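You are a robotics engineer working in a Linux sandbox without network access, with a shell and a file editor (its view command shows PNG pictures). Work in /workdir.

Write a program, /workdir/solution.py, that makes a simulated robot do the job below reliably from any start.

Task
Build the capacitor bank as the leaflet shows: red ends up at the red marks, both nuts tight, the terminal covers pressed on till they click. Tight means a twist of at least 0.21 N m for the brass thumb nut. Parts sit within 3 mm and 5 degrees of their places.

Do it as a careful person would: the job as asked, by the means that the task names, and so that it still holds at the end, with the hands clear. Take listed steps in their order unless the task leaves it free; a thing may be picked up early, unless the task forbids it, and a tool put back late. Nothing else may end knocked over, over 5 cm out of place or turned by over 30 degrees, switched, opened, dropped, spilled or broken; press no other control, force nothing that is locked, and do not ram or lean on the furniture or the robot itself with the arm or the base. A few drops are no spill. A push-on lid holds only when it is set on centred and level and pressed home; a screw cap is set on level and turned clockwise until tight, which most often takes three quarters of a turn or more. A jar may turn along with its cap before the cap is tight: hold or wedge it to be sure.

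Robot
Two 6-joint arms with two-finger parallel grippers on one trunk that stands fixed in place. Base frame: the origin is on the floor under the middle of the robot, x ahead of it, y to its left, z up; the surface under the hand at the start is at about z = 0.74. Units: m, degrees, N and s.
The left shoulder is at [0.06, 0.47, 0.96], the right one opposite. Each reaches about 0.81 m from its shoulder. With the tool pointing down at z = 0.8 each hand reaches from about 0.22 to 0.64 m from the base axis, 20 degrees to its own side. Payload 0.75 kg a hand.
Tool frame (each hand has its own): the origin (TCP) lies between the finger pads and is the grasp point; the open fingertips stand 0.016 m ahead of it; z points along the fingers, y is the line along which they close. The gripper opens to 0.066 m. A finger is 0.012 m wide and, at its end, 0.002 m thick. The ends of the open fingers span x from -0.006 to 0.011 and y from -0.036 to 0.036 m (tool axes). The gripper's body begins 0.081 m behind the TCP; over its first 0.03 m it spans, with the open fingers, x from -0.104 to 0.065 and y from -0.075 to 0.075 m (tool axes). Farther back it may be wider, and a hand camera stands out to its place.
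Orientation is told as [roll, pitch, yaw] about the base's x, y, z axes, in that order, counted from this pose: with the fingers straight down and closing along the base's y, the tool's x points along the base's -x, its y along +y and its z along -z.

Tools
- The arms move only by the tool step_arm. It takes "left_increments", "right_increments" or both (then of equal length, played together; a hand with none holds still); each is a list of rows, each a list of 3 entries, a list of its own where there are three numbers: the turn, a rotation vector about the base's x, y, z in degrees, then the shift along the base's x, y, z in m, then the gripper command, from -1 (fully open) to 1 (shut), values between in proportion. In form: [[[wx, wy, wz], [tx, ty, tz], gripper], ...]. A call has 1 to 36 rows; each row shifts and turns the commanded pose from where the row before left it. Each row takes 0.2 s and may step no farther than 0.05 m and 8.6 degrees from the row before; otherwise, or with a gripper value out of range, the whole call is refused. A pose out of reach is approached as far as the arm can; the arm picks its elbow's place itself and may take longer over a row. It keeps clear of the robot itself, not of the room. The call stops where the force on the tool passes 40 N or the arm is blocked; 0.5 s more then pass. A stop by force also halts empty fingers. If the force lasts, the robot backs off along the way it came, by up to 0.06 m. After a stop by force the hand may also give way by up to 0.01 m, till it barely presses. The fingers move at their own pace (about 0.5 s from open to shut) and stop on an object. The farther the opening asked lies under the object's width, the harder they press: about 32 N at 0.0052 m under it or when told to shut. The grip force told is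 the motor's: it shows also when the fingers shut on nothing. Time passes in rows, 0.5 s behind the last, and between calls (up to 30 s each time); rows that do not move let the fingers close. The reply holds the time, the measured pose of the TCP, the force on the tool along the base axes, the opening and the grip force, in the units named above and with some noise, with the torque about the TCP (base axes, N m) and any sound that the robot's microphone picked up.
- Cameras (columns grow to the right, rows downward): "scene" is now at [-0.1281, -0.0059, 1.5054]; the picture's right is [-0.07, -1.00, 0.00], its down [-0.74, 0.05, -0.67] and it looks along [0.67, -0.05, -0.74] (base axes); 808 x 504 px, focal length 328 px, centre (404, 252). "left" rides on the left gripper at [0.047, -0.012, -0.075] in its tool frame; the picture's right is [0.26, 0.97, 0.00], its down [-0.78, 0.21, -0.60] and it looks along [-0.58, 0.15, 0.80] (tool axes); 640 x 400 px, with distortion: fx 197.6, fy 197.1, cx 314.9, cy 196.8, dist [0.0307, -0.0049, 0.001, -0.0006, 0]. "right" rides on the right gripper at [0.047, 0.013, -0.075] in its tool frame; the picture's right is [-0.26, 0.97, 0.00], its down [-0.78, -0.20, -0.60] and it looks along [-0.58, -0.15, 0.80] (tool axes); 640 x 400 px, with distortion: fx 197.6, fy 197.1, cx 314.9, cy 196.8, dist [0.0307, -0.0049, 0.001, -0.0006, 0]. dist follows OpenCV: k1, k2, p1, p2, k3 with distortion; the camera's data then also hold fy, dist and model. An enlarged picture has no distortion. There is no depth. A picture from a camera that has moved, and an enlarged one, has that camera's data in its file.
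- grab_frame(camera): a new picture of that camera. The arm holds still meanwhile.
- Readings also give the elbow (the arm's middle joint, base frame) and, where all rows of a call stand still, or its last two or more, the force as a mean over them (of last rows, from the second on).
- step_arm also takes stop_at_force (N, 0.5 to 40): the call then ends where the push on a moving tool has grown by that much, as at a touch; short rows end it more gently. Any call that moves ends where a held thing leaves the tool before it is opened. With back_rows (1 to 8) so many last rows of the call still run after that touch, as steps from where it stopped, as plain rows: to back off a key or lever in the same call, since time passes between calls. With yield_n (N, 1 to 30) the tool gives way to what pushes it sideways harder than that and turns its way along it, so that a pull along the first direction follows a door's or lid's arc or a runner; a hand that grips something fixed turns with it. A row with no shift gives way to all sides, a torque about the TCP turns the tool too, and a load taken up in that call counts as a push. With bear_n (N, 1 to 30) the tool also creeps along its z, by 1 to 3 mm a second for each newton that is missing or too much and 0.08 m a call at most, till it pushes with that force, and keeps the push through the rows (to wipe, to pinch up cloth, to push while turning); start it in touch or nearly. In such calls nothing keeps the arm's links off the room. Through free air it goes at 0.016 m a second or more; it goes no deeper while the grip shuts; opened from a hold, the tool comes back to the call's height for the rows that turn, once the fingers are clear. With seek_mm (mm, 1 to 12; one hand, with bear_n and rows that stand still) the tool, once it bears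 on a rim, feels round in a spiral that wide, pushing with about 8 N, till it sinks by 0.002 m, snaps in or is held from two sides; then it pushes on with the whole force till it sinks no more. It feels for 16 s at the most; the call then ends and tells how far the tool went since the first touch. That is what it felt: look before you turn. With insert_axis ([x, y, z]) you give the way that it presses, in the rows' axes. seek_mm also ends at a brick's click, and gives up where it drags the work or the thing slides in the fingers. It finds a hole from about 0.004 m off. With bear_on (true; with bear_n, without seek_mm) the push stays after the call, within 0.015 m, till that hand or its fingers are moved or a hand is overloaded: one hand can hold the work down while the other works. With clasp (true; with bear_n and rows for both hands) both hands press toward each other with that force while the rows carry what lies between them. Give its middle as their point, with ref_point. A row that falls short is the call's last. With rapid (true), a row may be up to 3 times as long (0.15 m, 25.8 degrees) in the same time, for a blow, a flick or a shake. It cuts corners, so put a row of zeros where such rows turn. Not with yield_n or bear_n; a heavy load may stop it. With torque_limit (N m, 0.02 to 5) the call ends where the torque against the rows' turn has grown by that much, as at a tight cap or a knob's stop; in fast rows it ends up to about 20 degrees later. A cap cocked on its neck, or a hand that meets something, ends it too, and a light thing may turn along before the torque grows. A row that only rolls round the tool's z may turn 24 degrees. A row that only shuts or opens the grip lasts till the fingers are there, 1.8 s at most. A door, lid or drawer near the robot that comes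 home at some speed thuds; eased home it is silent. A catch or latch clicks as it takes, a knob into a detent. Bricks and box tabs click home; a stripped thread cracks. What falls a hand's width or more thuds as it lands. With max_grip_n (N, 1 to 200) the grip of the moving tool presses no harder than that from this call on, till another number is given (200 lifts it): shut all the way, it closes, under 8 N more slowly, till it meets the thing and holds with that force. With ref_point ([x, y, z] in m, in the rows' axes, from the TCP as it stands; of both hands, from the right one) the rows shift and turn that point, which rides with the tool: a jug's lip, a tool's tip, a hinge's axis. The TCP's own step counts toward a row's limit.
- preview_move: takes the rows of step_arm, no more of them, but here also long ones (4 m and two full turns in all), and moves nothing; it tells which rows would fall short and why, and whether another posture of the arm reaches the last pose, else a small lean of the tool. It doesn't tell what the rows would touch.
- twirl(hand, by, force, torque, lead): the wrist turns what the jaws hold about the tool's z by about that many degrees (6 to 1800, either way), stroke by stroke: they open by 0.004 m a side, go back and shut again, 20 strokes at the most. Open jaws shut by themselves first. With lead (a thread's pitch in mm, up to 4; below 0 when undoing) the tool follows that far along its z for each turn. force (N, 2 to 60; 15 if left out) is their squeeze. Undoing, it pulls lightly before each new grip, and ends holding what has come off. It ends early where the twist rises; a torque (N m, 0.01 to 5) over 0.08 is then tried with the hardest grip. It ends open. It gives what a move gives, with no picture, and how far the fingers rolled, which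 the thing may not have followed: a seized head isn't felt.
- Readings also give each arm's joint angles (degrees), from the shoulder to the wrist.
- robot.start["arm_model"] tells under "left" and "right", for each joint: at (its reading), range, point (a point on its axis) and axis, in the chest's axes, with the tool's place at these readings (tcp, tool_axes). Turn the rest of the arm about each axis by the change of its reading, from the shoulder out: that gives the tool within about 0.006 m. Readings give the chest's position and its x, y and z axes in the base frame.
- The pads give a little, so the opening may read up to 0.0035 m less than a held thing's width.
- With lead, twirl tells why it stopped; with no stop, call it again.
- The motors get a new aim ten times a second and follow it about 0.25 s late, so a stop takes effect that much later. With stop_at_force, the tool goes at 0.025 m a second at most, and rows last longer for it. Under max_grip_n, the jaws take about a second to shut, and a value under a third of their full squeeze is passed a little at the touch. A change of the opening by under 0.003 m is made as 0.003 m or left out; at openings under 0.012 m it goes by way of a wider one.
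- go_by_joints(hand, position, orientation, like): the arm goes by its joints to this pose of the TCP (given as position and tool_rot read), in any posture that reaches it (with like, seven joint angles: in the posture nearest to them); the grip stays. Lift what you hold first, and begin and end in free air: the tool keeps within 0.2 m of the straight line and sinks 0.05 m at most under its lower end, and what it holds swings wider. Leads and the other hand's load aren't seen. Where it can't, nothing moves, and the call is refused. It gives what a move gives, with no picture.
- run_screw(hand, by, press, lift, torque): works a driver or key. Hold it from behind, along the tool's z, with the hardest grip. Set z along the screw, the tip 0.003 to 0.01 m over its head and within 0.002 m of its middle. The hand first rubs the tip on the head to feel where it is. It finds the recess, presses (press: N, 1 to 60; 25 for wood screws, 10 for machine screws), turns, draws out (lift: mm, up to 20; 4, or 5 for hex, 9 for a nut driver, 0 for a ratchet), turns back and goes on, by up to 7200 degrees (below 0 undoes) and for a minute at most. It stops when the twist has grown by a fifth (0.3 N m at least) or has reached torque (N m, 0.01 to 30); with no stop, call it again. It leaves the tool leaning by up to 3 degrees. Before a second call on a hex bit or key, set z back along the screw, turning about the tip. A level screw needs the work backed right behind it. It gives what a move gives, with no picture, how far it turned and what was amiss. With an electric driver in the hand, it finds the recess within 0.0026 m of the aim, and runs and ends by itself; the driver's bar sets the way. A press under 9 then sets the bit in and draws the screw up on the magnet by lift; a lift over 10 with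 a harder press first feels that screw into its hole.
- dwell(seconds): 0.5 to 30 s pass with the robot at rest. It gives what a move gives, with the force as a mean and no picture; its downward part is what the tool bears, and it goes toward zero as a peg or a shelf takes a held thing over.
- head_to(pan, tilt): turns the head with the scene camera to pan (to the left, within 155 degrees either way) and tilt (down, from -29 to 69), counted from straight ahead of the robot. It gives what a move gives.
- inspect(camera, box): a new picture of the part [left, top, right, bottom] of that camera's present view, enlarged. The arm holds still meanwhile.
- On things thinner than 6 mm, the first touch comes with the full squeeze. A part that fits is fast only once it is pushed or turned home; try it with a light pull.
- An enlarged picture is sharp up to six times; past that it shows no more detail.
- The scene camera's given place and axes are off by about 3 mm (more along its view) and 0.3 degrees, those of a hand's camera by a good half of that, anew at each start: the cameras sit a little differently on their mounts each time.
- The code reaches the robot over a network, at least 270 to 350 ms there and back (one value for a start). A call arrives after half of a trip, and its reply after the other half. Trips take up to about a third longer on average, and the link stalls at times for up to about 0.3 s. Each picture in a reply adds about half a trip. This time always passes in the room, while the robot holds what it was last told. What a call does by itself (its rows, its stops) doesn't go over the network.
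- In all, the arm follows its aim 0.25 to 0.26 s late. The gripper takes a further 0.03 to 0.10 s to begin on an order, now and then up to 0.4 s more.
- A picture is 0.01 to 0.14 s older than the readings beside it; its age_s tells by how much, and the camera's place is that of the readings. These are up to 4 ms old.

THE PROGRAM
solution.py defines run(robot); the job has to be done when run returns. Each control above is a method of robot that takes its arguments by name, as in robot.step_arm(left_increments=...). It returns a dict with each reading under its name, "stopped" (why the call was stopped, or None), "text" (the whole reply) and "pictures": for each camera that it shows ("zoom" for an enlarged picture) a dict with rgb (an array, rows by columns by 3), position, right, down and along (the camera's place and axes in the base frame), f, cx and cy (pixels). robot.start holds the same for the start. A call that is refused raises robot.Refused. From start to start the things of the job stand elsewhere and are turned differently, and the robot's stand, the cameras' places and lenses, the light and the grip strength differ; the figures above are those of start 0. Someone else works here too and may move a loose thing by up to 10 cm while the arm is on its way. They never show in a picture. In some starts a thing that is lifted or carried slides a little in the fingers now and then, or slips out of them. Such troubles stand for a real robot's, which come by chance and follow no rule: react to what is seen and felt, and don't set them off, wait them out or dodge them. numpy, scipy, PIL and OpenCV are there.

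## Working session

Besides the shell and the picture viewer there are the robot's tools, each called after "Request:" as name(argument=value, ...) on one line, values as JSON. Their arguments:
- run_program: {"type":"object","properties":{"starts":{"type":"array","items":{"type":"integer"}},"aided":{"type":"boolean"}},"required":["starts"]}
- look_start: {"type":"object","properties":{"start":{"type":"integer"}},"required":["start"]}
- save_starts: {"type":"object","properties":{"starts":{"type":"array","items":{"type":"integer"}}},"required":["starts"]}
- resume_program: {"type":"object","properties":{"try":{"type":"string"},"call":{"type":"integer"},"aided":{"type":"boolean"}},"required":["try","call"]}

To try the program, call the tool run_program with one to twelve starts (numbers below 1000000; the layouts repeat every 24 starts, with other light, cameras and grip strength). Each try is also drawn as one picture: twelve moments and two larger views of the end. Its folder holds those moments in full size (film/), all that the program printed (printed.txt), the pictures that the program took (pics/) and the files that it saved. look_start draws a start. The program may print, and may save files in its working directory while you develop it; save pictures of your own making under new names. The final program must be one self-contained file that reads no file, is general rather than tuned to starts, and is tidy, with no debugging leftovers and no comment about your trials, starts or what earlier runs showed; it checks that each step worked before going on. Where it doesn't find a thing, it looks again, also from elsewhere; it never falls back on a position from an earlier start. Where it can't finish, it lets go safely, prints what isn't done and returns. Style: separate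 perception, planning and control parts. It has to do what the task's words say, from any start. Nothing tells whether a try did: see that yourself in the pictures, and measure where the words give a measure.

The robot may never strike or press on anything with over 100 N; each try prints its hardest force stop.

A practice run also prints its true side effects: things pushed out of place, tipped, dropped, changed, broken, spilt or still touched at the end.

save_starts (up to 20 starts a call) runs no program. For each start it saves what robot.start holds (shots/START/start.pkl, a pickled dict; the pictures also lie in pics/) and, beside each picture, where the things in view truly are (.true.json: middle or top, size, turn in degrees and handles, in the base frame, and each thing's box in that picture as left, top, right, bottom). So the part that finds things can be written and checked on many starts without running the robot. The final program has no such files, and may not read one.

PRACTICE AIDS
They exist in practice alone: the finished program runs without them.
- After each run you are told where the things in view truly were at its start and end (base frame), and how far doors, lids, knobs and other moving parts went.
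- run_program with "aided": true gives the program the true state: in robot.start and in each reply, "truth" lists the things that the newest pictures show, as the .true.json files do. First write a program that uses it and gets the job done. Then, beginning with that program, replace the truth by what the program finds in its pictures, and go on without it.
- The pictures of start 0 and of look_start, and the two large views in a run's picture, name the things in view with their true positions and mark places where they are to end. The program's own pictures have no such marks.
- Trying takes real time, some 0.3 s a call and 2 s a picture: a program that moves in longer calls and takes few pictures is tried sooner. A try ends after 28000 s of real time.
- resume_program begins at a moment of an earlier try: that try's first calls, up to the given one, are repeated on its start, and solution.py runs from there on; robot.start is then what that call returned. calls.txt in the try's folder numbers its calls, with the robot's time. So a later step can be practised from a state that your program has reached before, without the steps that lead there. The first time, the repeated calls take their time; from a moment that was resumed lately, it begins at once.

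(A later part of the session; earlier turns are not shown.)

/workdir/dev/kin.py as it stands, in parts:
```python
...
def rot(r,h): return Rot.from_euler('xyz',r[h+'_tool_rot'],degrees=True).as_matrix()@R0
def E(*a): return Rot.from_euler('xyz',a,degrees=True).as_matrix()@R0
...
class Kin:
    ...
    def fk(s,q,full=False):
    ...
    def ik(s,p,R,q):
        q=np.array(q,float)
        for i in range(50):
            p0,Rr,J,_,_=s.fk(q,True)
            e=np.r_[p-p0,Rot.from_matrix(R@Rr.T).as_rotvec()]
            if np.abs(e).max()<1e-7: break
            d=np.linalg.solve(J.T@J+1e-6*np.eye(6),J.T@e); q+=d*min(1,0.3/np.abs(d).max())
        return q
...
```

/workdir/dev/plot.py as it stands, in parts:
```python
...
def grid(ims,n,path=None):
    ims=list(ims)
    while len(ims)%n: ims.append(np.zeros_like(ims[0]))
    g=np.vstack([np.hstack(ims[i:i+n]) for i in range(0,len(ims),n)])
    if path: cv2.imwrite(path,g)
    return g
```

View /workdir/dev/a.png

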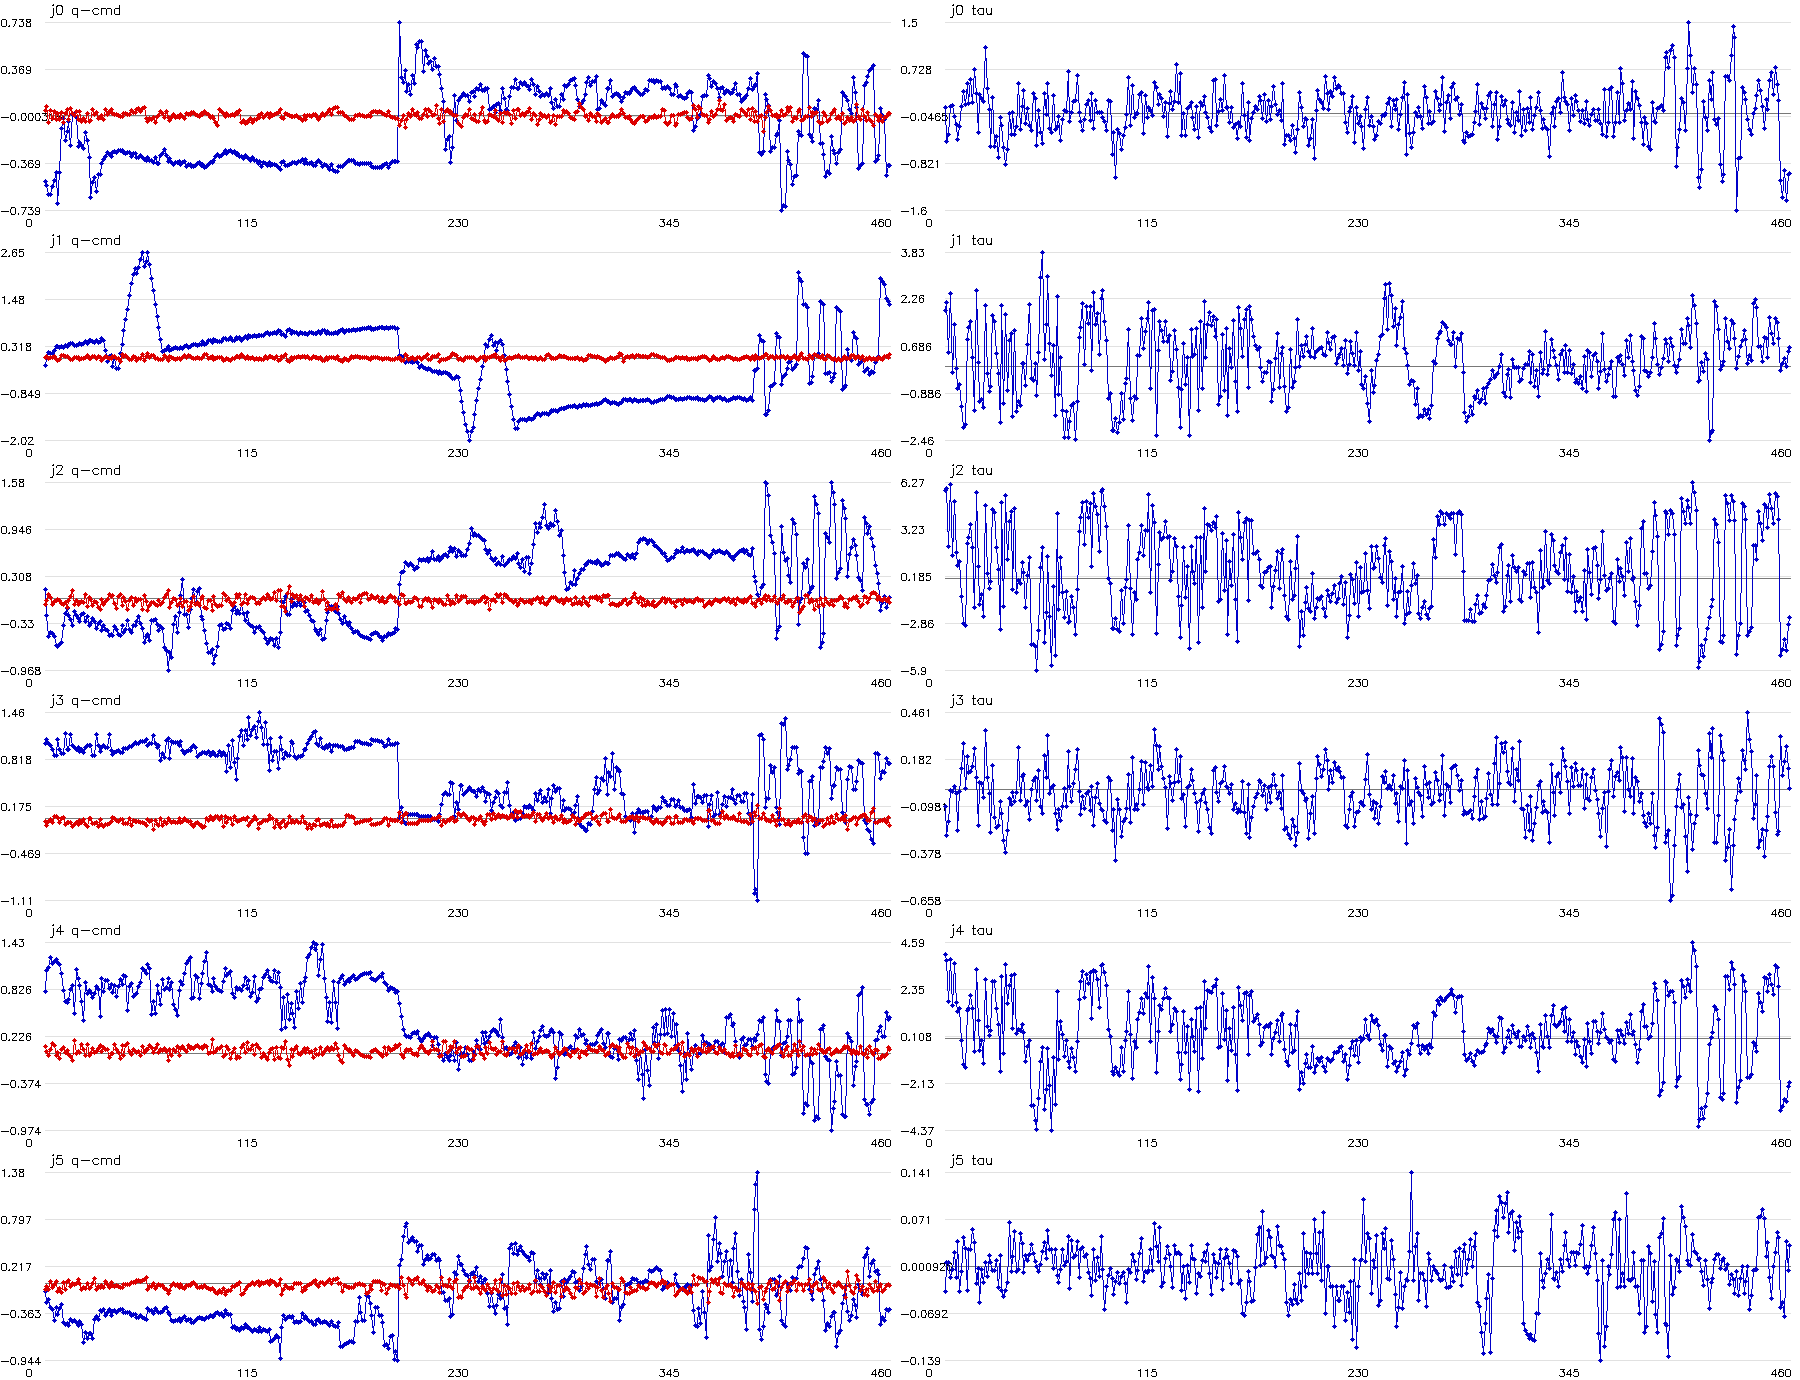

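```bash
cd /workdir; cat > dev/an3.py <<'EOF'
import sys; sys.path.insert(0,'/workdir/dev')
from kin import *; from plot import *
import pickle
L=pickle.load(open(f'/workdir/runs/004_start0/log.pkl','rb')); h='right'; k=Kin(h)
Q=np.array([k.ik(np.array(r[h+'_position']),rot(r,h),q[h]) for t,q,r in L]); C=np.array([q[h] for t,q,r in L])
np.set_printoptions(precision=2,suppress=True,linewidth=200,sign=' ',floatmode='fixed')
for i in list(range(0,100)):
    r=L[i][2]
    print(L[i][0],'%5.2f'%np.degrees(C[i]-C[0]).sum(),np.degrees(Q[i]-C[0]),np.round((np.array(r[h+'_position'])-k.fk(C[i])[0])*1e3,1),r[h+'_force'],r[h+'_ft_torque'])
EOF
python3 dev/an3.py
```

```text
go  0.00 [-0.51 -0.17  0.12  1.04  0.80 -0.10] [-2.10 -2.60  0.90] [-15.8, -11.0, -2.4] [-0.13, 0.07, 0.04]
j0  0.30 [-0.24  0.01 -0.23  1.09  1.06 -0.24] [-1.60 -2.30  1.20] [-15.7, -12.3, -3.7] [0.12, -0.24, -0.01]
j0  0.60 [-0.02  0.16 -0.51  1.03  1.11 -0.20] [-0.20 -2.50  1.30] [-5.5, -4.8, 0.1] [-0.21, 0.23, 0.0]
j0  0.90 [ 0.28  0.13 -0.46  1.01  1.22 -0.29] [-0.70 -2.90  1.30] [-16.6, -11.8, -4.3] [0.19, -0.24, 0.01]
j0  1.20 [ 0.65  0.14 -0.48  0.95  1.15 -0.32] [-0.60 -2.40  1.30] [-5.3, -3.6, 1.3] [-0.2, 0.19, 0.01]
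j0  1.50 [ 0.99  0.20 -0.51  0.86  1.18 -0.46] [-0.70 -2.30  0.90] [-14.0, -10.5, -1.6] [0.0, 0.11, -0.02]
j0  1.80 [ 1.36  0.30 -0.63  0.87  1.20 -0.29] [-0.70 -1.60  0.70] [-5.3, -4.5, 1.2] [-0.14, 0.3, 0.02]
j0  2.10 [ 1.41  0.31 -0.64  1.09  1.16 -0.38] [ 0.30 -2.60  0.60] [-3.4, -3.6, 2.4] [-0.26, 0.2, -0.03]
j0  2.40 [ 1.96  0.29 -0.62  0.95  1.14 -0.31] [-0.70 -1.30  0.70] [-4.1, -3.8, 2.1] [-0.1, 0.3, 0.04]
j0  2.10 [ 2.00  0.29 -0.59  0.89  1.02 -0.26] [-2.20  1.10  0.50] [1.5, 1.4, 3.1] [-0.11, 0.27, 0.01]
j0  1.80 [ 1.78  0.29 -0.37  0.89  0.81 -0.48] [-2.80  1.50 -0.60] [5.6, 5.3, 4.2] [-0.11, 0.28, -0.04]
j0  1.50 [ 1.31  0.32 -0.21  1.17  0.67 -0.50] [-2.70  1.00 -1.70] [6.6, 5.4, 3.9] [-0.26, 0.18, -0.02]
j0  1.20 [ 1.08  0.30 -0.14  0.95  0.65 -0.50] [-2.70  0.70 -1.90] [-6.9, -4.0, -1.8] [0.19, -0.19, 0.03]
j0  0.90 [ 0.86  0.34 -0.23  0.95  0.70 -0.51] [-3.00  1.40 -1.80] [-7.1, -4.8, -2.6] [0.2, -0.19, -0.03]
j0  0.60 [ 0.37  0.39 -0.29  1.15  0.81 -0.44] [-2.50  0.50 -1.90] [-10.2, -6.0, -2.9] [0.12, -0.32, -0.03]
j0  0.30 [ 0.31  0.39 -0.37  1.01  0.87 -0.47] [-3.40  2.00 -1.50] [-7.0, -4.5, -0.6] [0.19, -0.18, -0.06]
j0  0.00 [ 0.02  0.34 -0.18  0.97  0.51 -0.46] [-3.00  2.20 -2.00] [3.0, 4.0, 3.3] [-0.25, 0.22, -0.03]
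j0 -0.30 [-0.31  0.32 -0.23  0.95  1.08 -0.48] [-4.20  1.00 -1.60] [-15.0, -9.9, -4.6] [0.18, -0.25, 0.02]
j0 -0.60 [-0.84  0.35 -0.27  0.98  0.96 -0.52] [-2.60 -0.30 -1.60] [-1.7, -2.0, 0.6] [-0.26, 0.24, 0.01]
j0 -0.90 [-1.11  0.39 -0.31  0.92  0.87 -0.47] [-2.30  0.10 -1.80] [3.5, 3.0, 2.7] [-0.23, 0.23, 0.06]
j0 -1.20 [-1.43  0.36 -0.21  0.95  0.67 -0.50] [-2.00  0.10 -2.00] [1.4, 1.5, 2.7] [-0.22, 0.21, 0.01]
j0 -1.50 [-1.75  0.37 -0.20  0.91  0.42 -0.72] [-1.20  0.30 -2.20] [6.1, 4.5, 2.9] [-0.29, 0.2, 0.03]
j0 -1.80 [-1.93  0.44 -0.30  0.98  0.90 -0.61] [-2.90  0.70 -2.20] [-14.1, -6.8, -3.7] [0.14, -0.28, -0.01]
j0 -2.10 [-2.29  0.38 -0.25  1.00  0.77 -0.67] [-2.50  0.50 -2.00] [-1.7, -0.2, 1.1] [-0.2, 0.17, 0.02]
j0 -2.40 [-2.73  0.46 -0.37  1.00  0.80 -0.61] [-1.50 -0.30 -2.10] [0.8, 0.7, 2.3] [-0.24, 0.25, -0.01]
j0 -2.10 [-2.74  0.45 -0.34  1.00  0.78 -0.62] [-0.10 -2.60 -2.20] [0.3, -1.1, 2.0] [-0.21, 0.24, 0.0]
j0 -1.80 [-2.32  0.42 -0.26  0.86  0.71 -0.68] [-0.40 -2.20 -2.30] [-13.1, -8.0, -3.1] [0.25, -0.24, 0.0]
j0 -1.50 [-1.98  0.42 -0.31  0.86  0.77 -0.44] [-0.60 -1.90 -2.00] [-11.7, -9.1, -2.6] [0.21, -0.17, 0.0]
j0 -1.20 [-1.80  0.46 -0.40  1.15  0.86 -0.40] [-0.50 -1.90 -1.90] [-6.1, -5.0, -0.6] [0.02, -0.14, -0.01]
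j0 -0.90 [-1.36  0.41 -0.33  1.01  0.82 -0.44] [-1.00 -1.30 -1.80] [-1.7, -3.0, 0.8] [0.05, 0.1, 0.03]
j0 -0.60 [-1.06  0.42 -0.31  0.92  0.47 -0.33] [ 0.10 -1.00 -2.10] [8.2, 5.5, 3.8] [-0.27, 0.25, -0.01]
j0 -0.30 [-0.67  0.51 -0.44  0.98  0.96 -0.35] [-1.40 -0.80 -2.20] [-13.2, -9.8, -3.7] [0.18, -0.27, 0.03]
j0  0.00 [-0.34  0.46 -0.37  1.01  0.80 -0.32] [-1.40 -0.40 -2.10] [4.8, 1.9, 2.7] [-0.22, 0.19, 0.05]
j1  0.30 [-0.32  0.51 -0.42  0.98  0.94 -0.40] [-1.60 -0.40  0.30] [-14.6, -12.5, -2.8] [0.18, -0.22, 0.03]
j1  0.60 [-0.29  0.54 -0.44  0.98  0.93 -0.36] [-1.50 -0.00  2.90] [-4.6, -4.8, 2.7] [-0.19, 0.29, 0.03]
j1  0.90 [-0.31  0.95 -0.50  1.16  0.83 -0.32] [-1.30  0.70  2.20] [-11.6, -8.1, -1.3] [0.12, -0.27, -0.07]
j1  1.20 [-0.32  1.27 -0.49  0.94  0.88 -0.39] [-1.00 -0.20  1.90] [-12.9, -10.0, -1.5] [0.23, -0.18, 0.0]
j1  1.50 [-0.29  1.31 -0.50  0.88  0.78 -0.35] [-0.50  0.30  4.20] [-0.5, -0.3, 4.0] [-0.21, 0.23, -0.01]
j1  1.80 [-0.28  1.82 -0.38  0.90  0.87 -0.34] [-1.40 -0.20  1.90] [-13.4, -10.2, -1.6] [0.24, -0.23, -0.06]
j1  2.10 [-0.29  1.86 -0.42  0.93  0.73 -0.35] [-0.70  0.30  4.30] [0.8, 0.0, 3.6] [-0.13, 0.3, 0.01]
j1  2.40 [-0.27  2.16 -0.49  0.94  0.86 -0.34] [-0.90  0.40  4.70] [-2.7, -0.7, 2.3] [0.13, -0.09, 0.0]
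j1  2.10 [-0.27  2.23 -0.51  0.91  0.95 -0.32] [-1.30  0.00  1.60] [-1.2, -1.4, 2.7] [0.02, -0.02, -0.05]
j1  1.80 [-0.27  2.15 -0.36  0.91  0.88 -0.32] [-1.80 -0.30 -1.10] [-4.2, -2.6, -0.4] [0.21, -0.27, -0.04]
j1  1.50 [-0.29  2.21 -0.46  0.97  1.00 -0.35] [-2.00 -0.40 -3.80] [-1.8, -0.4, -0.2] [0.0, -0.08, 0.01]
j1  1.20 [-0.29  2.18 -0.41  0.97  0.98 -0.36] [-2.30 -0.70 -6.40] [5.5, 3.5, 1.1] [-0.16, 0.14, -0.01]
j1  0.90 [-0.29  2.14 -0.30  0.96  0.56 -0.36] [-1.70 -0.20 -9.20] [0.1, 0.3, -2.2] [0.11, -0.34, -0.01]
j1  0.60 [-0.28  2.18 -0.42  0.99  0.86 -0.36] [ -2.30  -0.50 -11.50] [-0.9, -1.1, -4.7] [0.11, -0.32, -0.02]
j1  0.30 [-0.32  2.18 -0.46  0.99  0.90 -0.39] [ -2.30  -0.80 -14.00] [14.7, 9.8, -0.2] [-0.14, 0.3, -0.03]
j1  0.00 [-0.30  2.10 -0.36  1.02  0.73 -0.38] [ -2.40  -0.60 -16.50] [13.8, 10.6, -0.1] [-0.26, 0.17, -0.01]
j1 -0.30 [-0.30  1.94 -0.36  1.04  0.75 -0.39] [ -2.50  -0.60 -17.70] [14.5, 10.9, -2.4] [0.11, -0.26, -0.01]
j1 -0.60 [-0.33  1.52 -0.32  1.03  0.77 -0.41] [ -2.40  -0.90 -16.90] [19.3, 12.4, 0.5] [-0.05, 0.24, 0.0]
j1 -0.90 [-0.33  1.37 -0.25  1.03  0.86 -0.41] [ -2.90  -1.20 -18.50] [12.7, 9.1, -1.7] [-0.09, 0.26, 0.01]
j1 -1.20 [-0.31  1.27 -0.34  1.06  0.90 -0.40] [ -2.90  -0.90 -19.80] [3.3, 1.6, -6.9] [0.21, -0.24, -0.01]
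j1 -1.50 [-0.33  1.15 -0.41  1.06  1.09 -0.42] [ -3.10  -1.30 -21.10] [0.8, -0.6, -8.3] [0.23, -0.21, -0.03]
j1 -1.80 [-0.34  0.50 -0.59  1.06  1.06 -0.43] [ -2.10  -0.60 -17.10] [14.7, 11.3, -1.0] [-0.16, 0.27, -0.03]
j1 -2.10 [-0.35  0.32 -0.51  1.09  1.03 -0.44] [ -2.20  -0.70 -18.50] [10.5, 7.4, -3.3] [-0.02, 0.14, -0.01]
j1 -2.40 [-0.33  0.25 -0.49  1.01  1.13 -0.30] [ -2.60  -1.10 -20.70] [0.1, 1.4, -6.6] [0.26, -0.16, -0.06]
j1 -2.10 [-0.35  0.23 -0.57  1.03  1.08 -0.33] [ -2.00  -0.80 -17.50] [10.8, 7.1, -1.6] [-0.16, 0.3, -0.02]
j1 -1.80 [-0.35  0.19 -0.29  1.02  0.50 -0.33] [ -1.30  -0.30 -15.90] [19.5, 13.1, -0.2] [-0.12, 0.31, -0.02]
j1 -1.50 [-0.36  0.19 -0.30  1.14  0.66 -0.37] [ -1.80  -0.40 -13.30] [2.5, 2.5, -2.0] [0.04, -0.22, 0.0]
j1 -1.20 [-0.32  0.16 -0.28  1.02  0.51 -0.31] [ -1.30  -0.10 -10.40] [14.4, 9.6, 2.9] [-0.26, 0.21, -0.02]
j1 -0.90 [-0.37  0.16 -0.36  0.97  0.87 -0.35] [-1.60 -1.00 -7.40] [-10.1, -7.7, -4.5] [0.08, -0.31, 0.01]
j1 -0.60 [-0.38  0.19 -0.43  1.00  0.77 -0.36] [-1.00 -0.60 -4.70] [5.5, 3.7, 2.1] [-0.27, 0.2, 0.03]
j1 -0.30 [-0.31  0.18 -0.38  0.80  0.63 -0.35] [-0.60 -0.40 -2.20] [-4.1, -4.0, -0.9] [0.18, -0.25, 0.0]
j1  0.00 [-0.29  0.18 -0.40  0.89  0.95 -0.35] [-1.60 -0.50  0.50] [0.6, 0.2, 3.5] [-0.24, 0.2, -0.02]
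j2  0.30 [-0.26  0.20 -0.36  0.83  0.82 -0.31] [-0.30  0.50  1.70] [3.8, 2.8, 4.6] [-0.06, 0.03, 0.0]
j2  0.60 [-0.31  0.23 -0.10  1.07  0.85 -0.30] [-0.50  0.90  1.70] [-0.7, -0.4, 2.5] [0.05, -0.3, -0.01]
j2  0.90 [-0.36  0.30 -0.07  1.10  0.96 -0.35] [ 0.30  1.00  2.40] [4.4, 4.9, 4.7] [-0.18, 0.08, -0.04]
j2  1.20 [-0.34  0.22  0.47  0.82  0.83 -0.38] [ 0.30  0.10  1.90] [5.8, 3.7, 3.1] [0.09, -0.01, 0.03]
j2  1.50 [-0.36  0.24  0.70  1.06  0.91 -0.45] [ 0.00  0.60  2.10] [0.8, 0.7, 2.0] [0.07, -0.3, -0.04]
j2  1.80 [-0.38  0.26  1.44  1.04  0.63 -0.47] [-0.70 -0.20 -0.40] [3.8, 3.2, 2.2] [-0.09, 0.01, -0.01]
j2  2.10 [-0.36  0.28  1.86  1.05  0.56 -0.45] [-1.10 -0.20 -1.10] [7.7, 6.0, 4.8] [-0.2, 0.27, -0.01]
j2  2.40 [-0.37  0.26  1.94  1.05  0.49 -0.46] [-0.10  0.50  0.10] [-1.2, 0.8, 1.9] [0.12, -0.25, -0.04]
j2  2.10 [-0.36  0.26  1.91  1.00  0.80 -0.43] [-1.90 -0.90 -1.20] [-8.9, -6.3, -1.7] [0.2, -0.25, 0.01]
j2  1.80 [-0.38  0.29  1.85  1.06  0.92 -0.46] [-3.10 -1.80 -2.60] [-10.6, -7.8, -1.4] [-0.1, 0.02, -0.02]
j2  1.50 [-0.37  0.25  1.76  0.94  0.89 -0.43] [-3.70 -2.50 -3.30] [-12.1, -9.2, -2.7] [-0.02, 0.2, -0.03]
j2  1.20 [-0.35  0.30  0.99  0.90  1.03 -0.41] [-2.30 -1.60 -1.40] [-7.0, -5.2, 0.9] [-0.16, 0.12, -0.01]
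j2  0.90 [-0.40  0.34  0.69  0.92  1.15 -0.45] [-2.50 -2.10 -1.70] [-13.6, -9.2, -3.3] [0.09, -0.22, -0.02]
j2  0.60 [-0.38  0.28  0.21  0.94  1.18 -0.45] [-2.00 -1.50 -0.30] [-11.0, -7.3, -2.0] [-0.05, -0.03, 0.01]
j2  0.30 [-0.38  0.30  0.15  0.94  1.22 -0.44] [-3.00 -2.20 -1.80] [-12.5, -9.2, -2.9] [-0.05, 0.03, 0.02]
j2  0.00 [-0.40  0.32  0.00  0.98  0.71 -0.48] [-2.10 -1.60 -2.80] [-2.8, -1.3, 1.1] [-0.25, 0.22, 0.05]
j2 -0.30 [-0.40  0.36 -0.18  1.01  0.71 -0.48] [-2.60 -1.90 -3.70] [-14.2, -10.6, -4.4] [0.1, -0.29, -0.03]
j2 -0.60 [-0.39  0.36 -0.67  0.97  0.99 -0.46] [-2.70 -1.90 -2.70] [-13.8, -9.3, -2.1] [0.01, -0.15, 0.02]
j2 -0.90 [-0.38  0.34 -0.80  0.86  0.97 -0.43] [-3.00 -2.60 -3.50] [-10.4, -7.3, -2.3] [-0.11, 0.25, -0.01]
j2 -1.20 [-0.37  0.36 -1.06  0.87  0.71 -0.42] [-2.50 -2.00 -3.90] [-4.8, -3.4, 0.1] [-0.23, 0.21, 0.02]
j2 -1.50 [-0.39  0.36 -1.75  0.89  0.90 -0.44] [-1.60 -1.60 -1.90] [-15.5, -10.8, -4.2] [0.08, -0.3, -0.05]
j2 -1.80 [-0.38  0.43 -2.08  0.91  1.02 -0.43] [-1.90 -1.60 -2.40] [-15.3, -11.0, -4.7] [0.12, -0.26, 0.0]
j2 -2.10 [-0.41  0.36 -2.53  0.91  1.17 -0.44] [-1.70 -1.80 -1.10] [-13.5, -10.0, -2.7] [0.07, -0.21, 0.06]
j2 -2.40 [-0.39  0.37 -3.01  0.90  1.29 -0.42] [-1.40 -1.50 -0.20] [-9.7, -7.6, -1.2] [-0.07, 0.02, 0.03]
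j2 -2.10 [-0.38  0.45 -2.83  0.92  0.88 -0.42] [ 0.00 -0.30 -0.30] [-2.8, -1.5, 1.8] [0.12, -0.18, 0.01]
j2 -1.80 [-0.36  0.45 -2.53  0.87  0.87 -0.40] [ 0.10 -0.20 -0.20] [-1.1, -0.3, 1.6] [0.04, -0.1, 0.0]
j2 -1.50 [-0.37  0.41 -2.19  0.91  0.80 -0.41] [ 0.10 -0.10 -0.00] [7.9, 3.9, 4.2] [-0.1, 0.15, 0.02]
j2 -1.20 [-0.35  0.48 -2.08  0.91  0.96 -0.40] [ 0.20  0.20  0.30] [7.0, 4.1, 3.7] [0.05, -0.07, 0.04]
j2 -0.90 [-0.32  0.46 -1.67  0.86  0.86 -0.37] [ 0.10  0.20 -0.10] [6.5, 2.0, 2.9] [0.04, -0.09, 0.02]
j2 -0.60 [-0.30  0.44 -1.25  0.87  0.82 -0.35] [-0.40  0.20 -0.50] [7.3, 4.5, 4.1] [-0.03, 0.08, 0.01]
j2 -0.30 [-0.32  0.44 -0.66  0.91  0.81 -0.38] [-1.40 -0.60 -1.90] [8.9, 5.4, 3.7] [-0.18, 0.26, 0.03]
j2  0.00 [-0.31  0.43 -0.35  0.87  0.79 -0.37] [-1.30 -0.60 -1.90] [1.1, -0.7, 1.1] [0.15, -0.29, 0.01]
j3  0.30 [-0.29  0.51 -0.42  1.21  0.92 -0.41] [-1.60 -0.40 -2.20] [6.9, 4.0, 3.0] [-0.06, -0.04, 0.01]
j3  0.60 [-0.27  0.50 -0.40  1.47  1.09 -0.33] [-2.20 -0.80 -2.20] [1.2, 0.2, 1.3] [-0.12, 0.05, 0.03]
j3  0.90 [-0.29  0.47 -0.33  1.55  0.99 -0.37] [-1.60 -1.50 -2.30] [-0.4, -0.5, 1.2] [-0.16, 0.1, 0.06]
```

```bash
cd /workdir; cat > dev/simple.py <<'EOF'
import pickle, time
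class Bot:
    def __init__(s,robot):
        s.robot=robot; s.r=robot.start; s.log=[]; s.H=('left','right')
        s.cmd={h:[np.array(s.r[h+'_position']),rot(s.r,h)] for h in s.H}; s.g={h:-1 for h in s.H}
        s.K={h:Kin(h) for h in s.H}
    def call(s,n,tag='',**k):
        r=getattr(s.robot,n)(**k)
        if 't' in r: s.r=r
        s.log.append((n,tag,k,r,s.r,{h:list(s.cmd[h]) for h in s.H}))
        if r.get('stopped'): print(n,tag,'STOP',r['stopped'])
        return r
    def go(s,h,p,R=None,g=None,step=0.03,tag='',show=True,**k):
        if R is None: R=s.cmd[h][1]
        if g is not None: s.g[h]=g
        p=np.array(p,float); dp=p-s.cmd[h][0]; dr=Rot.from_matrix(R@s.cmd[h][1].T).as_rotvec(degrees=True)
        n=int(max(1,np.ceil(np.linalg.norm(dp)/step),np.ceil(np.linalg.norm(dr)/7)))
        s.cmd[h]=[p,R]
        for i in range(0,n,36):
            r=s.call('step_arm',tag,**{h+'_increments':[[list(dr/n),list(dp/n),s.g[h]]]*min(36,n-i)},**k)
        if show: print(len(s.log),h,tag,np.round(p,3),'err mm',np.round((np.array(r[h+'_position'])-p)*1e3,1),'deg',np.round(Rot.from_matrix(rot(r,h)@R.T).as_rotvec(degrees=True),1),r[h+'_force'],r[h+'_grip_width'])
        return r
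    def grab(s,c,tag=''): return s.call('grab_frame',tag,camera=c)['pictures'][c]
    def zoom(s,c,box,tag=''): return s.call('inspect',tag,camera=c,box=[int(b) for b in box])['pictures']['zoom']
    def save(s): pickle.dump(s.log,open('log.pkl','wb'))
def proj(pic,P):
    d=np.array(P)-pic['position']; z=d@pic['along']
    return np.stack([pic['cx']+pic['f']*(d@pic['right'])/z,pic['cy']+pic['f']*(d@pic['down'])/z],-1)
EOF
cat > dev/exp2.py <<'EOF'
def run(robot):
    b=Bot(robot)
    b.go('left',[0.28,0.42,1.0],E(0,0,0)); b.go('right',[0.28,-0.45,1.0],E(0,0,0))
    sc=b.grab('scene','scene')
    for P in [(0.47,0.0,0.78),(0.47,-0.15,0.77),(0.47,-0.3,0.78),(0.6,0.0,0.76),(0.6,-0.15,0.76),(0.6,-0.3,0.76),(0.33,-0.2,0.76),(0.42,-0.45,0.75),(0.57,-0.43,0.75),(0.45,0.2,0.79),(0.33,0.12,0.76)]:
        u,v=proj(sc,P); b.zoom('scene',[u-67,v-42,u+67,v+42],'scene')
    def view(h,p,R,targets=(),half=70):
        b.go(h,p,R); pic=b.grab(h,'view')
        for P in targets:
            u,v=proj(pic,P); b.zoom(h,[max(u-half,0),max(v-half*0.625,0),min(u+half,640),min(v+half*0.625,400)],'zoom')
    view('right',[0.47,-0.25,0.93],E(0,0,0),[(0.47,-0.32,0.78),(0.47,-0.2,0.75)],100)
    view('right',[0.47,-0.2,0.86],E(0,0,0),[(0.47,-0.2,0.75)],130)
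    view('right',[0.45,-0.12,0.86],E(0,-10,30),[(0.47,-0.1,0.75)],130)
    view('right',[0.43,-0.05,0.90],E(15,-15,40),[(0.47,0.0,0.78)],130)
    view('right',[0.47,-0.2,0.90],E(0,-40,0),[(0.47,-0.2,0.75),(0.47,-0.33,0.8)],100)
    view('right',[0.45,-0.33,0.92],E(0,-45,0),[(0.47,-0.33,0.8)],100)
    view('right',[0.55,-0.28,0.90],E(0,0,0),[(0.57,-0.3,0.76)],130)
    view('right',[0.6,-0.28,0.88],E(0,-20,0),[(0.64,-0.3,0.76)],130)
    view('right',[0.6,-0.42,0.88],E(0,-20,0))
    view('right',[0.61,-0.41,0.82],E(0,-40,0),[(0.621,-0.399,0.756)],70)
    view('right',[0.52,-0.46,0.82],E(0,-40,0),[(0.519,-0.456,0.756)],70)
    view('right',[0.42,-0.44,0.81],E(0,-30,0),[(0.406,-0.404,0.751),(0.43,-0.46,0.745)],70)
    view('right',[0.42,-0.44,0.81],E(0,0,0),[(0.406,-0.404,0.751),(0.43,-0.46,0.745)],70)
    view('right',[0.35,-0.255,0.83],E(0,0,0),[(0.334,-0.255,0.756)],120)
    view('right',[0.35,-0.255,0.9],E(0,0,0))
    b.go('right',[0.28,-0.45,1.0],E(0,0,0))
    view('left',[0.36,0.06,0.9],E(0,0,0),[(0.355,0.043,0.763)],110)
    view('left',[0.38,0.05,0.85],E(0,0,-25),[(0.355,0.043,0.763)],140)
    view('left',[0.42,0.17,0.92],E(0,0,0),[(0.395,0.152,0.82)],120)
    view('left',[0.42,0.17,0.92],E(0,-40,0),[(0.395,0.152,0.8)],120)
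    view('left',[0.44,0.06,0.93],E(0,-30,-40),[(0.47,0.03,0.8)],120)
    b.save()
EOF
cat dev/kin.py dev/simple.py dev/exp2.py > solution.py
```

```text
(no output)
```

Request:
run_program(starts=[0])

```text
start 0: the program ran to its end; ended at 75 s after 77 calls; force stops 0; side effects: none; picture: runs/005_start0/film.png
truly, at the start (base frame, m): capacitor cell middle [0.32, 0.221, 0.763], turned 1.0 degrees; capacitor cell middle [0.471, 0.228, 0.792], turned 74.0 degrees; capacitor cell middle [0.355, 0.043, 0.763], turned -65.0 degrees; capacitor cell middle [0.395, 0.152, 0.792], turned 102.0 degrees; capacitor cell middle [0.657, 0.183, 0.763], turned -54.0 degrees; capacitor cell middle [0.547, 0.228, 0.792], turned 130.0 degrees; link bar middle [0.329, -0.099, 0.756], turned 3.0 degrees; link bar middle [0.331, -0.151, 0.756], turned 0.0 degrees; link bar middle [0.332, -0.203, 0.756], turned 2.0 degrees; link bar middle [0.334, -0.255, 0.756], turned 4.0 degrees; link bar middle [0.336, -0.307, 0.756], turned 1.0 degrees; cell spacer middle [0.564, -0.163, 0.759], turned -87.0 degrees; clamp bar middle [0.641, -0.159, 0.761], turned -87.0 degrees; red terminal middle [0.621, -0.399, 0.756], turned -8.0 degrees; white terminal middle [0.519, -0.456, 0.756], turned -137.0 degrees; red terminal cover middle [0.406, -0.404, 0.751], turned -105.0 degrees
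truly, at the end (base frame, m): capacitor cell middle [0.32, 0.221, 0.763], turned 1.0 degrees; capacitor cell middle [0.471, 0.228, 0.792], turned 74.0 degrees; capacitor cell middle [0.355, 0.043, 0.763], turned -65.0 degrees; capacitor cell middle [0.395, 0.152, 0.792], turned 102.0 degrees; capacitor cell middle [0.657, 0.183, 0.763], turned -54.0 degrees; capacitor cell middle [0.547, 0.228, 0.792], turned 130.0 degrees; link bar middle [0.329, -0.099, 0.756], turned 3.0 degrees; link bar middle [0.331, -0.151, 0.756], turned 0.0 degrees; link bar middle [0.332, -0.203, 0.756], turned 2.0 degrees; link bar middle [0.334, -0.255, 0.756], turned 4.0 degrees; link bar middle [0.336, -0.307, 0.756], turned 1.0 degrees; cell spacer middle [0.564, -0.163, 0.759], turned -87.0 degrees; clamp bar middle [0.641, -0.159, 0.761], turned -87.0 degrees; red terminal middle [0.621, -0.399, 0.756], turned -8.0 degrees; white terminal middle [0.519, -0.456, 0.756], turned -137.0 degrees; red terminal cover middle [0.406, -0.404, 0.751], turned -105.0 degrees
1 left  [0.28 0.42 1.  ] err mm [ 1.8 -1.3  3.3] deg [-0.5  0.1  0. ] [11.0, -3.2, 1.8] 0.066
2 right  [ 0.28 -0.45  1.  ] err mm [-1.7  0.2  3.5] deg [0.1 0.2 0.2] [10.9, 3.1, 3.8] 0.066
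15 right  [ 0.47 -0.25  0.93] err mm [-5.6 -3.8  0. ] deg [ 0.1 -0.1  0.1] [-14.5, -8.6, -2.5] 0.066
19 right  [ 0.47 -0.2   0.86] err mm [-5.9 -4.6 -0.1] deg [-0.2  0.2  0.1] [-13.4, -8.7, 1.4] 0.066
22 right  [ 0.45 -0.12  0.86] err mm [-1.6 -4.5  0.7] deg [ 0.4  0.  -0.4] [-4.4, -6.6, 2.7] 0.066
25 right  [ 0.43 -0.05  0.9 ] err mm [ 0.6 -6.4 -1.6] deg [-0.2  0.1 -0.6] [-13.0, -13.4, -0.4] 0.066
28 right  [ 0.47 -0.2   0.9 ] err mm [  0.1  -1.1 -13. ] deg [-1.   0.8  0.4] [12.1, 9.5, -5.9] 0.066
32 right  [ 0.45 -0.33  0.92] err mm [-1.9  0.4 -6.9] deg [-0.5  0.7  0.2] [11.2, 7.2, -3.5] 0.066
35 right  [ 0.55 -0.28  0.9 ] err mm [-5.  -1.4 -2. ] deg [-0.1 -0.5  0.1] [-18.6, -6.7, -0.9] 0.066
38 right  [ 0.6  -0.28  0.88] err mm [ -3.8  -4.3 -14.1] deg [-0.4  1.3  0.2] [15.1, 6.0, -0.6] 0.066
41 right  [ 0.6  -0.42  0.88] err mm [ -3.9   0.9 -16.9] deg [-0.1  1.8  0.4] [20.7, 2.1, -3.2] 0.066
43 right  [ 0.61 -0.41  0.82] err mm [-0.2 -1.2  5.9] deg [ 0.5 -0.6 -0.5] [1.4, 0.3, 3.1] 0.066
46 right  [ 0.52 -0.46  0.82] err mm [ -4.7   1.  -11.8] deg [ 1.5  1.3 -1.8] [12.1, 0.0, -9.9] 0.066
49 right  [ 0.42 -0.44  0.81] err mm [-4.6 -2.3 -5.4] deg [0.3 0.1 0.5] [11.5, 0.9, -6.7] 0.066
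53 right  [ 0.42 -0.44  0.81] err mm [-6.7 -2.8 -6. ] deg [  0.2 -29.3   0.3] [8.2, 1.1, -5.5] 0.066
57 right  [ 0.35  -0.255  0.83 ] err mm [-4.  -4.6  3.8] deg [  0.  -30.4   0.5] [-6.5, -9.3, 3.8] 0.066
60 right  [ 0.35  -0.255  0.9  ] err mm [-4.6 -2.8 -8.9] deg [ -1.1 -29.3   0.6] [-0.4, -0.7, -11.0] 0.066
62 right  [ 0.28 -0.45  1.  ] err mm [-1.8 -1.3 -1.8] deg [  0.2 -29.5   0.3] [5.2, 2.9, -5.6] 0.066
63 left  [0.36 0.06 0.9 ] err mm [-2.   2.5  3.1] deg [-0.3 -0.3 -0. ] [-10.8, 15.2, -2.3] 0.066
66 left  [0.38 0.05 0.85] err mm [-3.   2.8  3.1] deg [-0.2  0.5  0.4] [-9.8, 12.3, 2.5] 0.066
69 left  [0.42 0.17 0.92] err mm [ -1.6   0.7 -12.6] deg [ 0.2  0.9 -0.6] [13.3, -11.0, -2.7] 0.066
72 left  [0.42 0.17 0.92] err mm [-0.5  3.1 -7.8] deg [0.8 1.1 0. ] [9.6, -11.7, -5.2] 0.066
75 left  [0.44 0.06 0.93] err mm [-3.2  4.2  2.2] deg [-0.7  0.3 -0.7] [-10.6, 11.0, -1.1] 0.066
```

```bash
cd /workdir; python3 - <<'EOF'
import pickle
L=pickle.load(open('runs/005_start0/log.pkl','rb'))
for i in (45,48,52,56): print(i,L[i][2],L[i][3]['text'][:1400]); print()
import cv2,numpy as np,sys
sys.path.insert(0,'dev'); from plot import grid
pics=[(i,list(l[3]['pictures'].values())[0]) for i,l in enumerate(L) if l[3].get('pictures')]
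print([(i,p['rgb'].shape[:2],round(p['f'])) for i,p in pics])
ims=[]
for i,p in pics:
    im=np.zeros((400,640,3),np.uint8); a=p['rgb'][:,:,::-1]
    s=min(640/a.shape[1],400/a.shape[0]); a=cv2.resize(a,None,fx=s,fy=s,interpolation=cv2.INTER_AREA); im[:a.shape[0],:a.shape[1]]=a[:400,:640]
    cv2.putText(im,str(i),(5,25),0,0.8,(0,255,255),2); ims.append(im)
for k in range(0,len(ims),12): grid(ims[k:k+12],3,f'dev/g{k//12}.png')
EOF
```

```text
45 {'right_increments': [[[np.float64(0.0), np.float64(0.0), np.float64(0.0)], [np.float64(-0.022499999999999992), np.float64(-0.012500000000000011), np.float64(0.0)], -1], [[np.float64(0.0), np.float64(0.0), np.float64(0.0)], [np.float64(-0.022499999999999992), np.float64(-0.012500000000000011), np.float64(0.0)], -1], [[np.float64(0.0), np.float64(0.0), np.float64(0.0)], [np.float64(-0.022499999999999992), np.float64(-0.012500000000000011), np.float64(0.0)], -1], [[np.float64(0.0), np.float64(0.0), np.float64(0.0)], [np.float64(-0.022499999999999992), np.float64(-0.012500000000000011), np.float64(0.0)], -1]]} t: 43.4
left_position: [0.2794, 0.421, 1.0036]
left_tool_rot: [-0.6, 0.1, 0.2]
left_force: [2.8, -1.3, -0.2]
left_ft_torque: [0.02, -0.03, 0.03]
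left_grip_width: 0.066
left_finger_force: 0.0
left_joint angles: [12.1, -24.5, 0.0, 125.0, 0.7, 79.5, 12.1]
left_elbow: [-0.009, 0.4849, 1.2582]
right_position: [0.5153, -0.459, 0.8082]
right_tool_rot: [1.9, -38.7, -3.0]
right_force: [12.1, 0.0, -9.9]
right_ft_torque: [0.09, 0.27, 0.06]
right_grip_width: 0.066
right_finger_force: 0.1
right_joint angles: [1.9, 22.0, 0.0, 125.1, -168.6, 5.8, 172.4]
right_elbow: [0.2268, -0.4639, 1.2162]
right joints allow a turn about the tool's z of: [0.0, -350.0]
chest position: [0.0002, -0.0, 0.9599]
chest axes: [[1.0, 0.0001, 0.0], [-0.0001, 1.0, 0.0], [0.0, 0.0, 1.0]]
head pan, tilt: [-4.3, 47.6]

48 {'right_increments': [[[np.float64(0.0), np.float64(2.5000000000000013), np.float64(0.0)], [np.float64(-0.02500000000000001), np.float64(0.0050000000000000044), np.float64(-0.0024999999999999745)], -1], [[np.float64(0.0), np.float64(2.5000000000000013), np.float64(0.0)], [np.float64(-0.02500000000000001), np.float64(0.0050000000000000044), np.float64(-0.0024999999999999745)], -1], [[np.float64(0.0), np.float64(2.5000000000000013), np.float64(0.0)], [np.float64(-0.02500000000000001), np.float64(0.0050000000000000044), np.float64(-0.0024999999999999745)], -1], [[np.float64(0.0), np.float64(2.5000000000000013), np.float64(0.0)], [np.float64(-0.02500000000000001), np.float64(0.0050000000000000044), np.float64(-0.0024999999999999745)], -1]]} t: 46.3
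left_position: [0.2794, 0.4209, 1.0037]
left_tool_rot: [-0.6, 0.0, 0.2]
left_force: [3.2, -0.9, -0.8]
left_ft_torque: [0.06, -0.03, 0.03]
left_grip_width: 0.066
left_finger_force: 0.0
left_joint angles: [12.1, -24.6, 0.0, 125.0, 0.7, 79.5, 12.1]
left_elbow: [-0.009, 0.4849, 1.2582]
right_position: [0.4154, -0.4423, 0.8046]
right_tool_rot: [0.3, -29.9, 0.4]
right_force: [11.5, 0.9, -6.7]
right_ft_torque: [-0.16, -0.13, -0.06]
right_grip_width: 0.066
right_finger_force: 0.0
right_joint angles: [5.7, 11.2, 0.0, 140.9, -127.6, 2.9, 132.2]
right_elbow: [0.176, -0.458, 1.2429]
right joints allow a turn about the tool's z of: [80.0, -300.0]
chest position: [0.0002, -0.0, 0.9599]
chest axes: [[1.0, 0.0, 0.0], [0.0, 1.0, 0.0], [0.0, 0.0, 1.0]]
head pan, tilt: [-4.3, 47.6]

52 {'right_increments': [[[np.float64(0.0), np.float64(5.999999999999998), np.float64(0.0)], [np.float64(0.0), np.float64(0.0), np.float64(0.0)], -1], [[np.float64(0.0), np.float64(5.999999999999998), np.float64(0.0)], [np.float64(0.0), np.float64(0.0), np.float64(0.0)], -1], [[np.float64(0.0), np.float64(5.999999999999998), np.float64(0.0)], [np.float64(0.0), np.float64(0.0), np.float64(0.0)], -1], [[np.float64(0.0), np.float64(5.999999999999998), np.float64(0.0)], [np.float64(0.0), np.float64(0.0), np.float64(0.0)], -1], [[np.float64(0.0), np.float64(5.999999999999998), np.float64(0.0)], [np.float64(0.0), np.float64(0.0), np.float64(0.0)], -1]]} t: 48.9
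left_position: [0.2793, 0.421, 1.0037]
left_tool_rot: [-0.6, 0.0, 0.2]
left_force: [2.8, -1.0, -0.9]
left_ft_torque: [0.02, 0.0, 0.0]
left_grip_width: 0.066
left_finger_force: 0.1
left_joint angles: [12.1, -24.6, 0.0, 125.0, 0.7, 79.5, 12.1]
left_elbow: [-0.009, 0.4849, 1.2582]
right_position: [0.4133, -0.4428, 0.804]
right_tool_rot: [0.1, -29.3, 0.3]
right_force: [8.2, 1.1, -5.5]
right_ft_torque: [-0.2, -0.1, -0.09]
right_grip_width: 0.066
right_finger_force: 0.1
right_joint angles: [5.9, 11.1, 0.0, 140.9, -114.8, 2.9, 119.7]
right_elbow: [0.1749, -0.4582, 1.2429]
right hand out of reach, approached as far as the arm can: row 1 (row 1: the arm can't take that pose from this posture; short by 0.001 m and 6.0 degrees)
right joints allow a turn about the tool's z of: [90.0, -300.0]
chest position: [0.0002, -0.0, 0.9599]
chest axes: [[1.0, 0.0, 0.0], [0.0, 1.0, 0.0], [0.0, 0.0, 1.0]]
head pan, tilt: [-4.3, 47.6]

56 {'right_increments': [[[np.float64(0.0), np.float64(0.0), np.float64(0.0)], [np.float64(-0.01), np.float64(0.02642857142857143), np.float64(0.0028571428571428437)], -1], [[np.float64(0.0), np.float64(0.0), np.float64(0.0)], [np.float64(-0.01), np.float64(0.02642857142857143), np.float64(0.0028571428571428437)], -1], [[np.float64(0.0), np.float64(0.0), np.float64(0.0)], [np.float64(-0.01), np.float64(0.02642857142857143), np.float64(0.0028571428571428437)], -1], [[np.float64(0.0), np.float64(0.0), np.float64(0.0)], [np.float64(-0.01), np.float64(0.02642857142857143), np.float64(0.0028571428571428437)], -1], [[np.float64(0.0), np.float64(0.0), np.float64(0.0)], [np.float64(-0.01), np.float64(0.02642857142857143), np.float64(0.0028571428571428437)], -1], [[np.float64(0.0), np.float64(0.0), np.float64(0.0)], [np.float64(-0.01), np.float64(0.02642857142857143), np.float64(0.0028571428571428437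)], -1], [[np.float64(0.0), np.float64(0.0), np.float64(0.0)], [np.float64(-0.01), np.float64(0.02642857142857143), np.float64(0.0028571428571428437)], -1]]} t: 52.7
left_position: [0.2793, 0.421, 1.0038]
left_tool_rot: [-0.7, 0.0, 0.2]
left_force: [2.1, -1.0, -1.5]
left_ft_torque: [0.03, 0.01, 0.06]
left_grip_width: 0.066
left_finger_force: 0.0
left_joint angles: [12.1, -24.6, 0.0, 125.0, 0.7, 79.5, 12.1]
left_elbow: [-0.009, 0.4849, 1.2582]
right_position: [0.346, -0.2596, 0.8338]
right_tool_rot: [-0.1, -30.4, 0.5]
right_force: [-6.5, -9.3, 3.8]
right_ft_torque: [0.14, -0.01, 0.22]
right_grip_width: 0.066
right_finger_force: 0.1
right_joint angles: [48.6, 8.4, 0.0, 135.4, -57.7, 26.5, 98.6]
right_elbow: [0.1282, -0.393, 1.248]
right joints allow a turn about the tool's z of: [70.0, -270.0]
chest position: [0.0002, -0.0, 0.9599]
chest axes: [[1.0, 0.0, 0.0], [0.0, 1.0, 0.0], [0.0, 0.0, 1.0]]
head pan, tilt: [-4.3, 47.6]

[(2, (504, 808), 328), (3, (504, 808), 1967), (4, (504, 808), 1967), (5, (504, 808), 1967), (6, (504, 808), 1967), (7, (504, 808), 1967), (8, (504, 808), 1967), (9, (504, 808), 1967), (10, (504, 808), 1967), (11, (504, 808), 1967), (12, (504, 808), 1967), (13, (504, 808), 1967), (15, (400, 640), 198), (16, (397, 640), 633), (17, (397, 640), 638), (19, (400, 640), 198), (20, (397, 640), 490), (22, (400, 640), 198), (23, (397, 640), 489), (25, (400, 640), 198), (26, (397, 640), 487), (28, (400, 640), 198), (29, (397, 640), 647), (30, (397, 640), 638), (32, (400, 640), 198), (33, (397, 640), 642), (35, (400, 640), 198), (36, (397, 640), 485), (38, (400, 640), 198), (39, (397, 640), 486), (41, (400, 640), 198), (43, (400, 640), 198), (44, (397, 640), 911), (46, (400, 640), 198), (47, (397, 640), 904), (49, (400, 640), 198), (50, (397, 640), 910), (51, (397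, 640), 909), (53, (400, 640), 198), (54, (397, 640), 916), (55, (397, 640), 908), (57, (400, 640), 198), (58, (397, 640), 534), (60, (400, 640), 198), (63, (400, 640), 198), (64, (397, 640), 581), (66, (400, 640), 198), (67, (397, 640), 457), (69, (400, 640), 198), (70, (397, 640), 533), (72, (400, 640), 198), (73, (397, 640), 542), (75, (400, 640), 198), (76, (397, 640), 533)]
```

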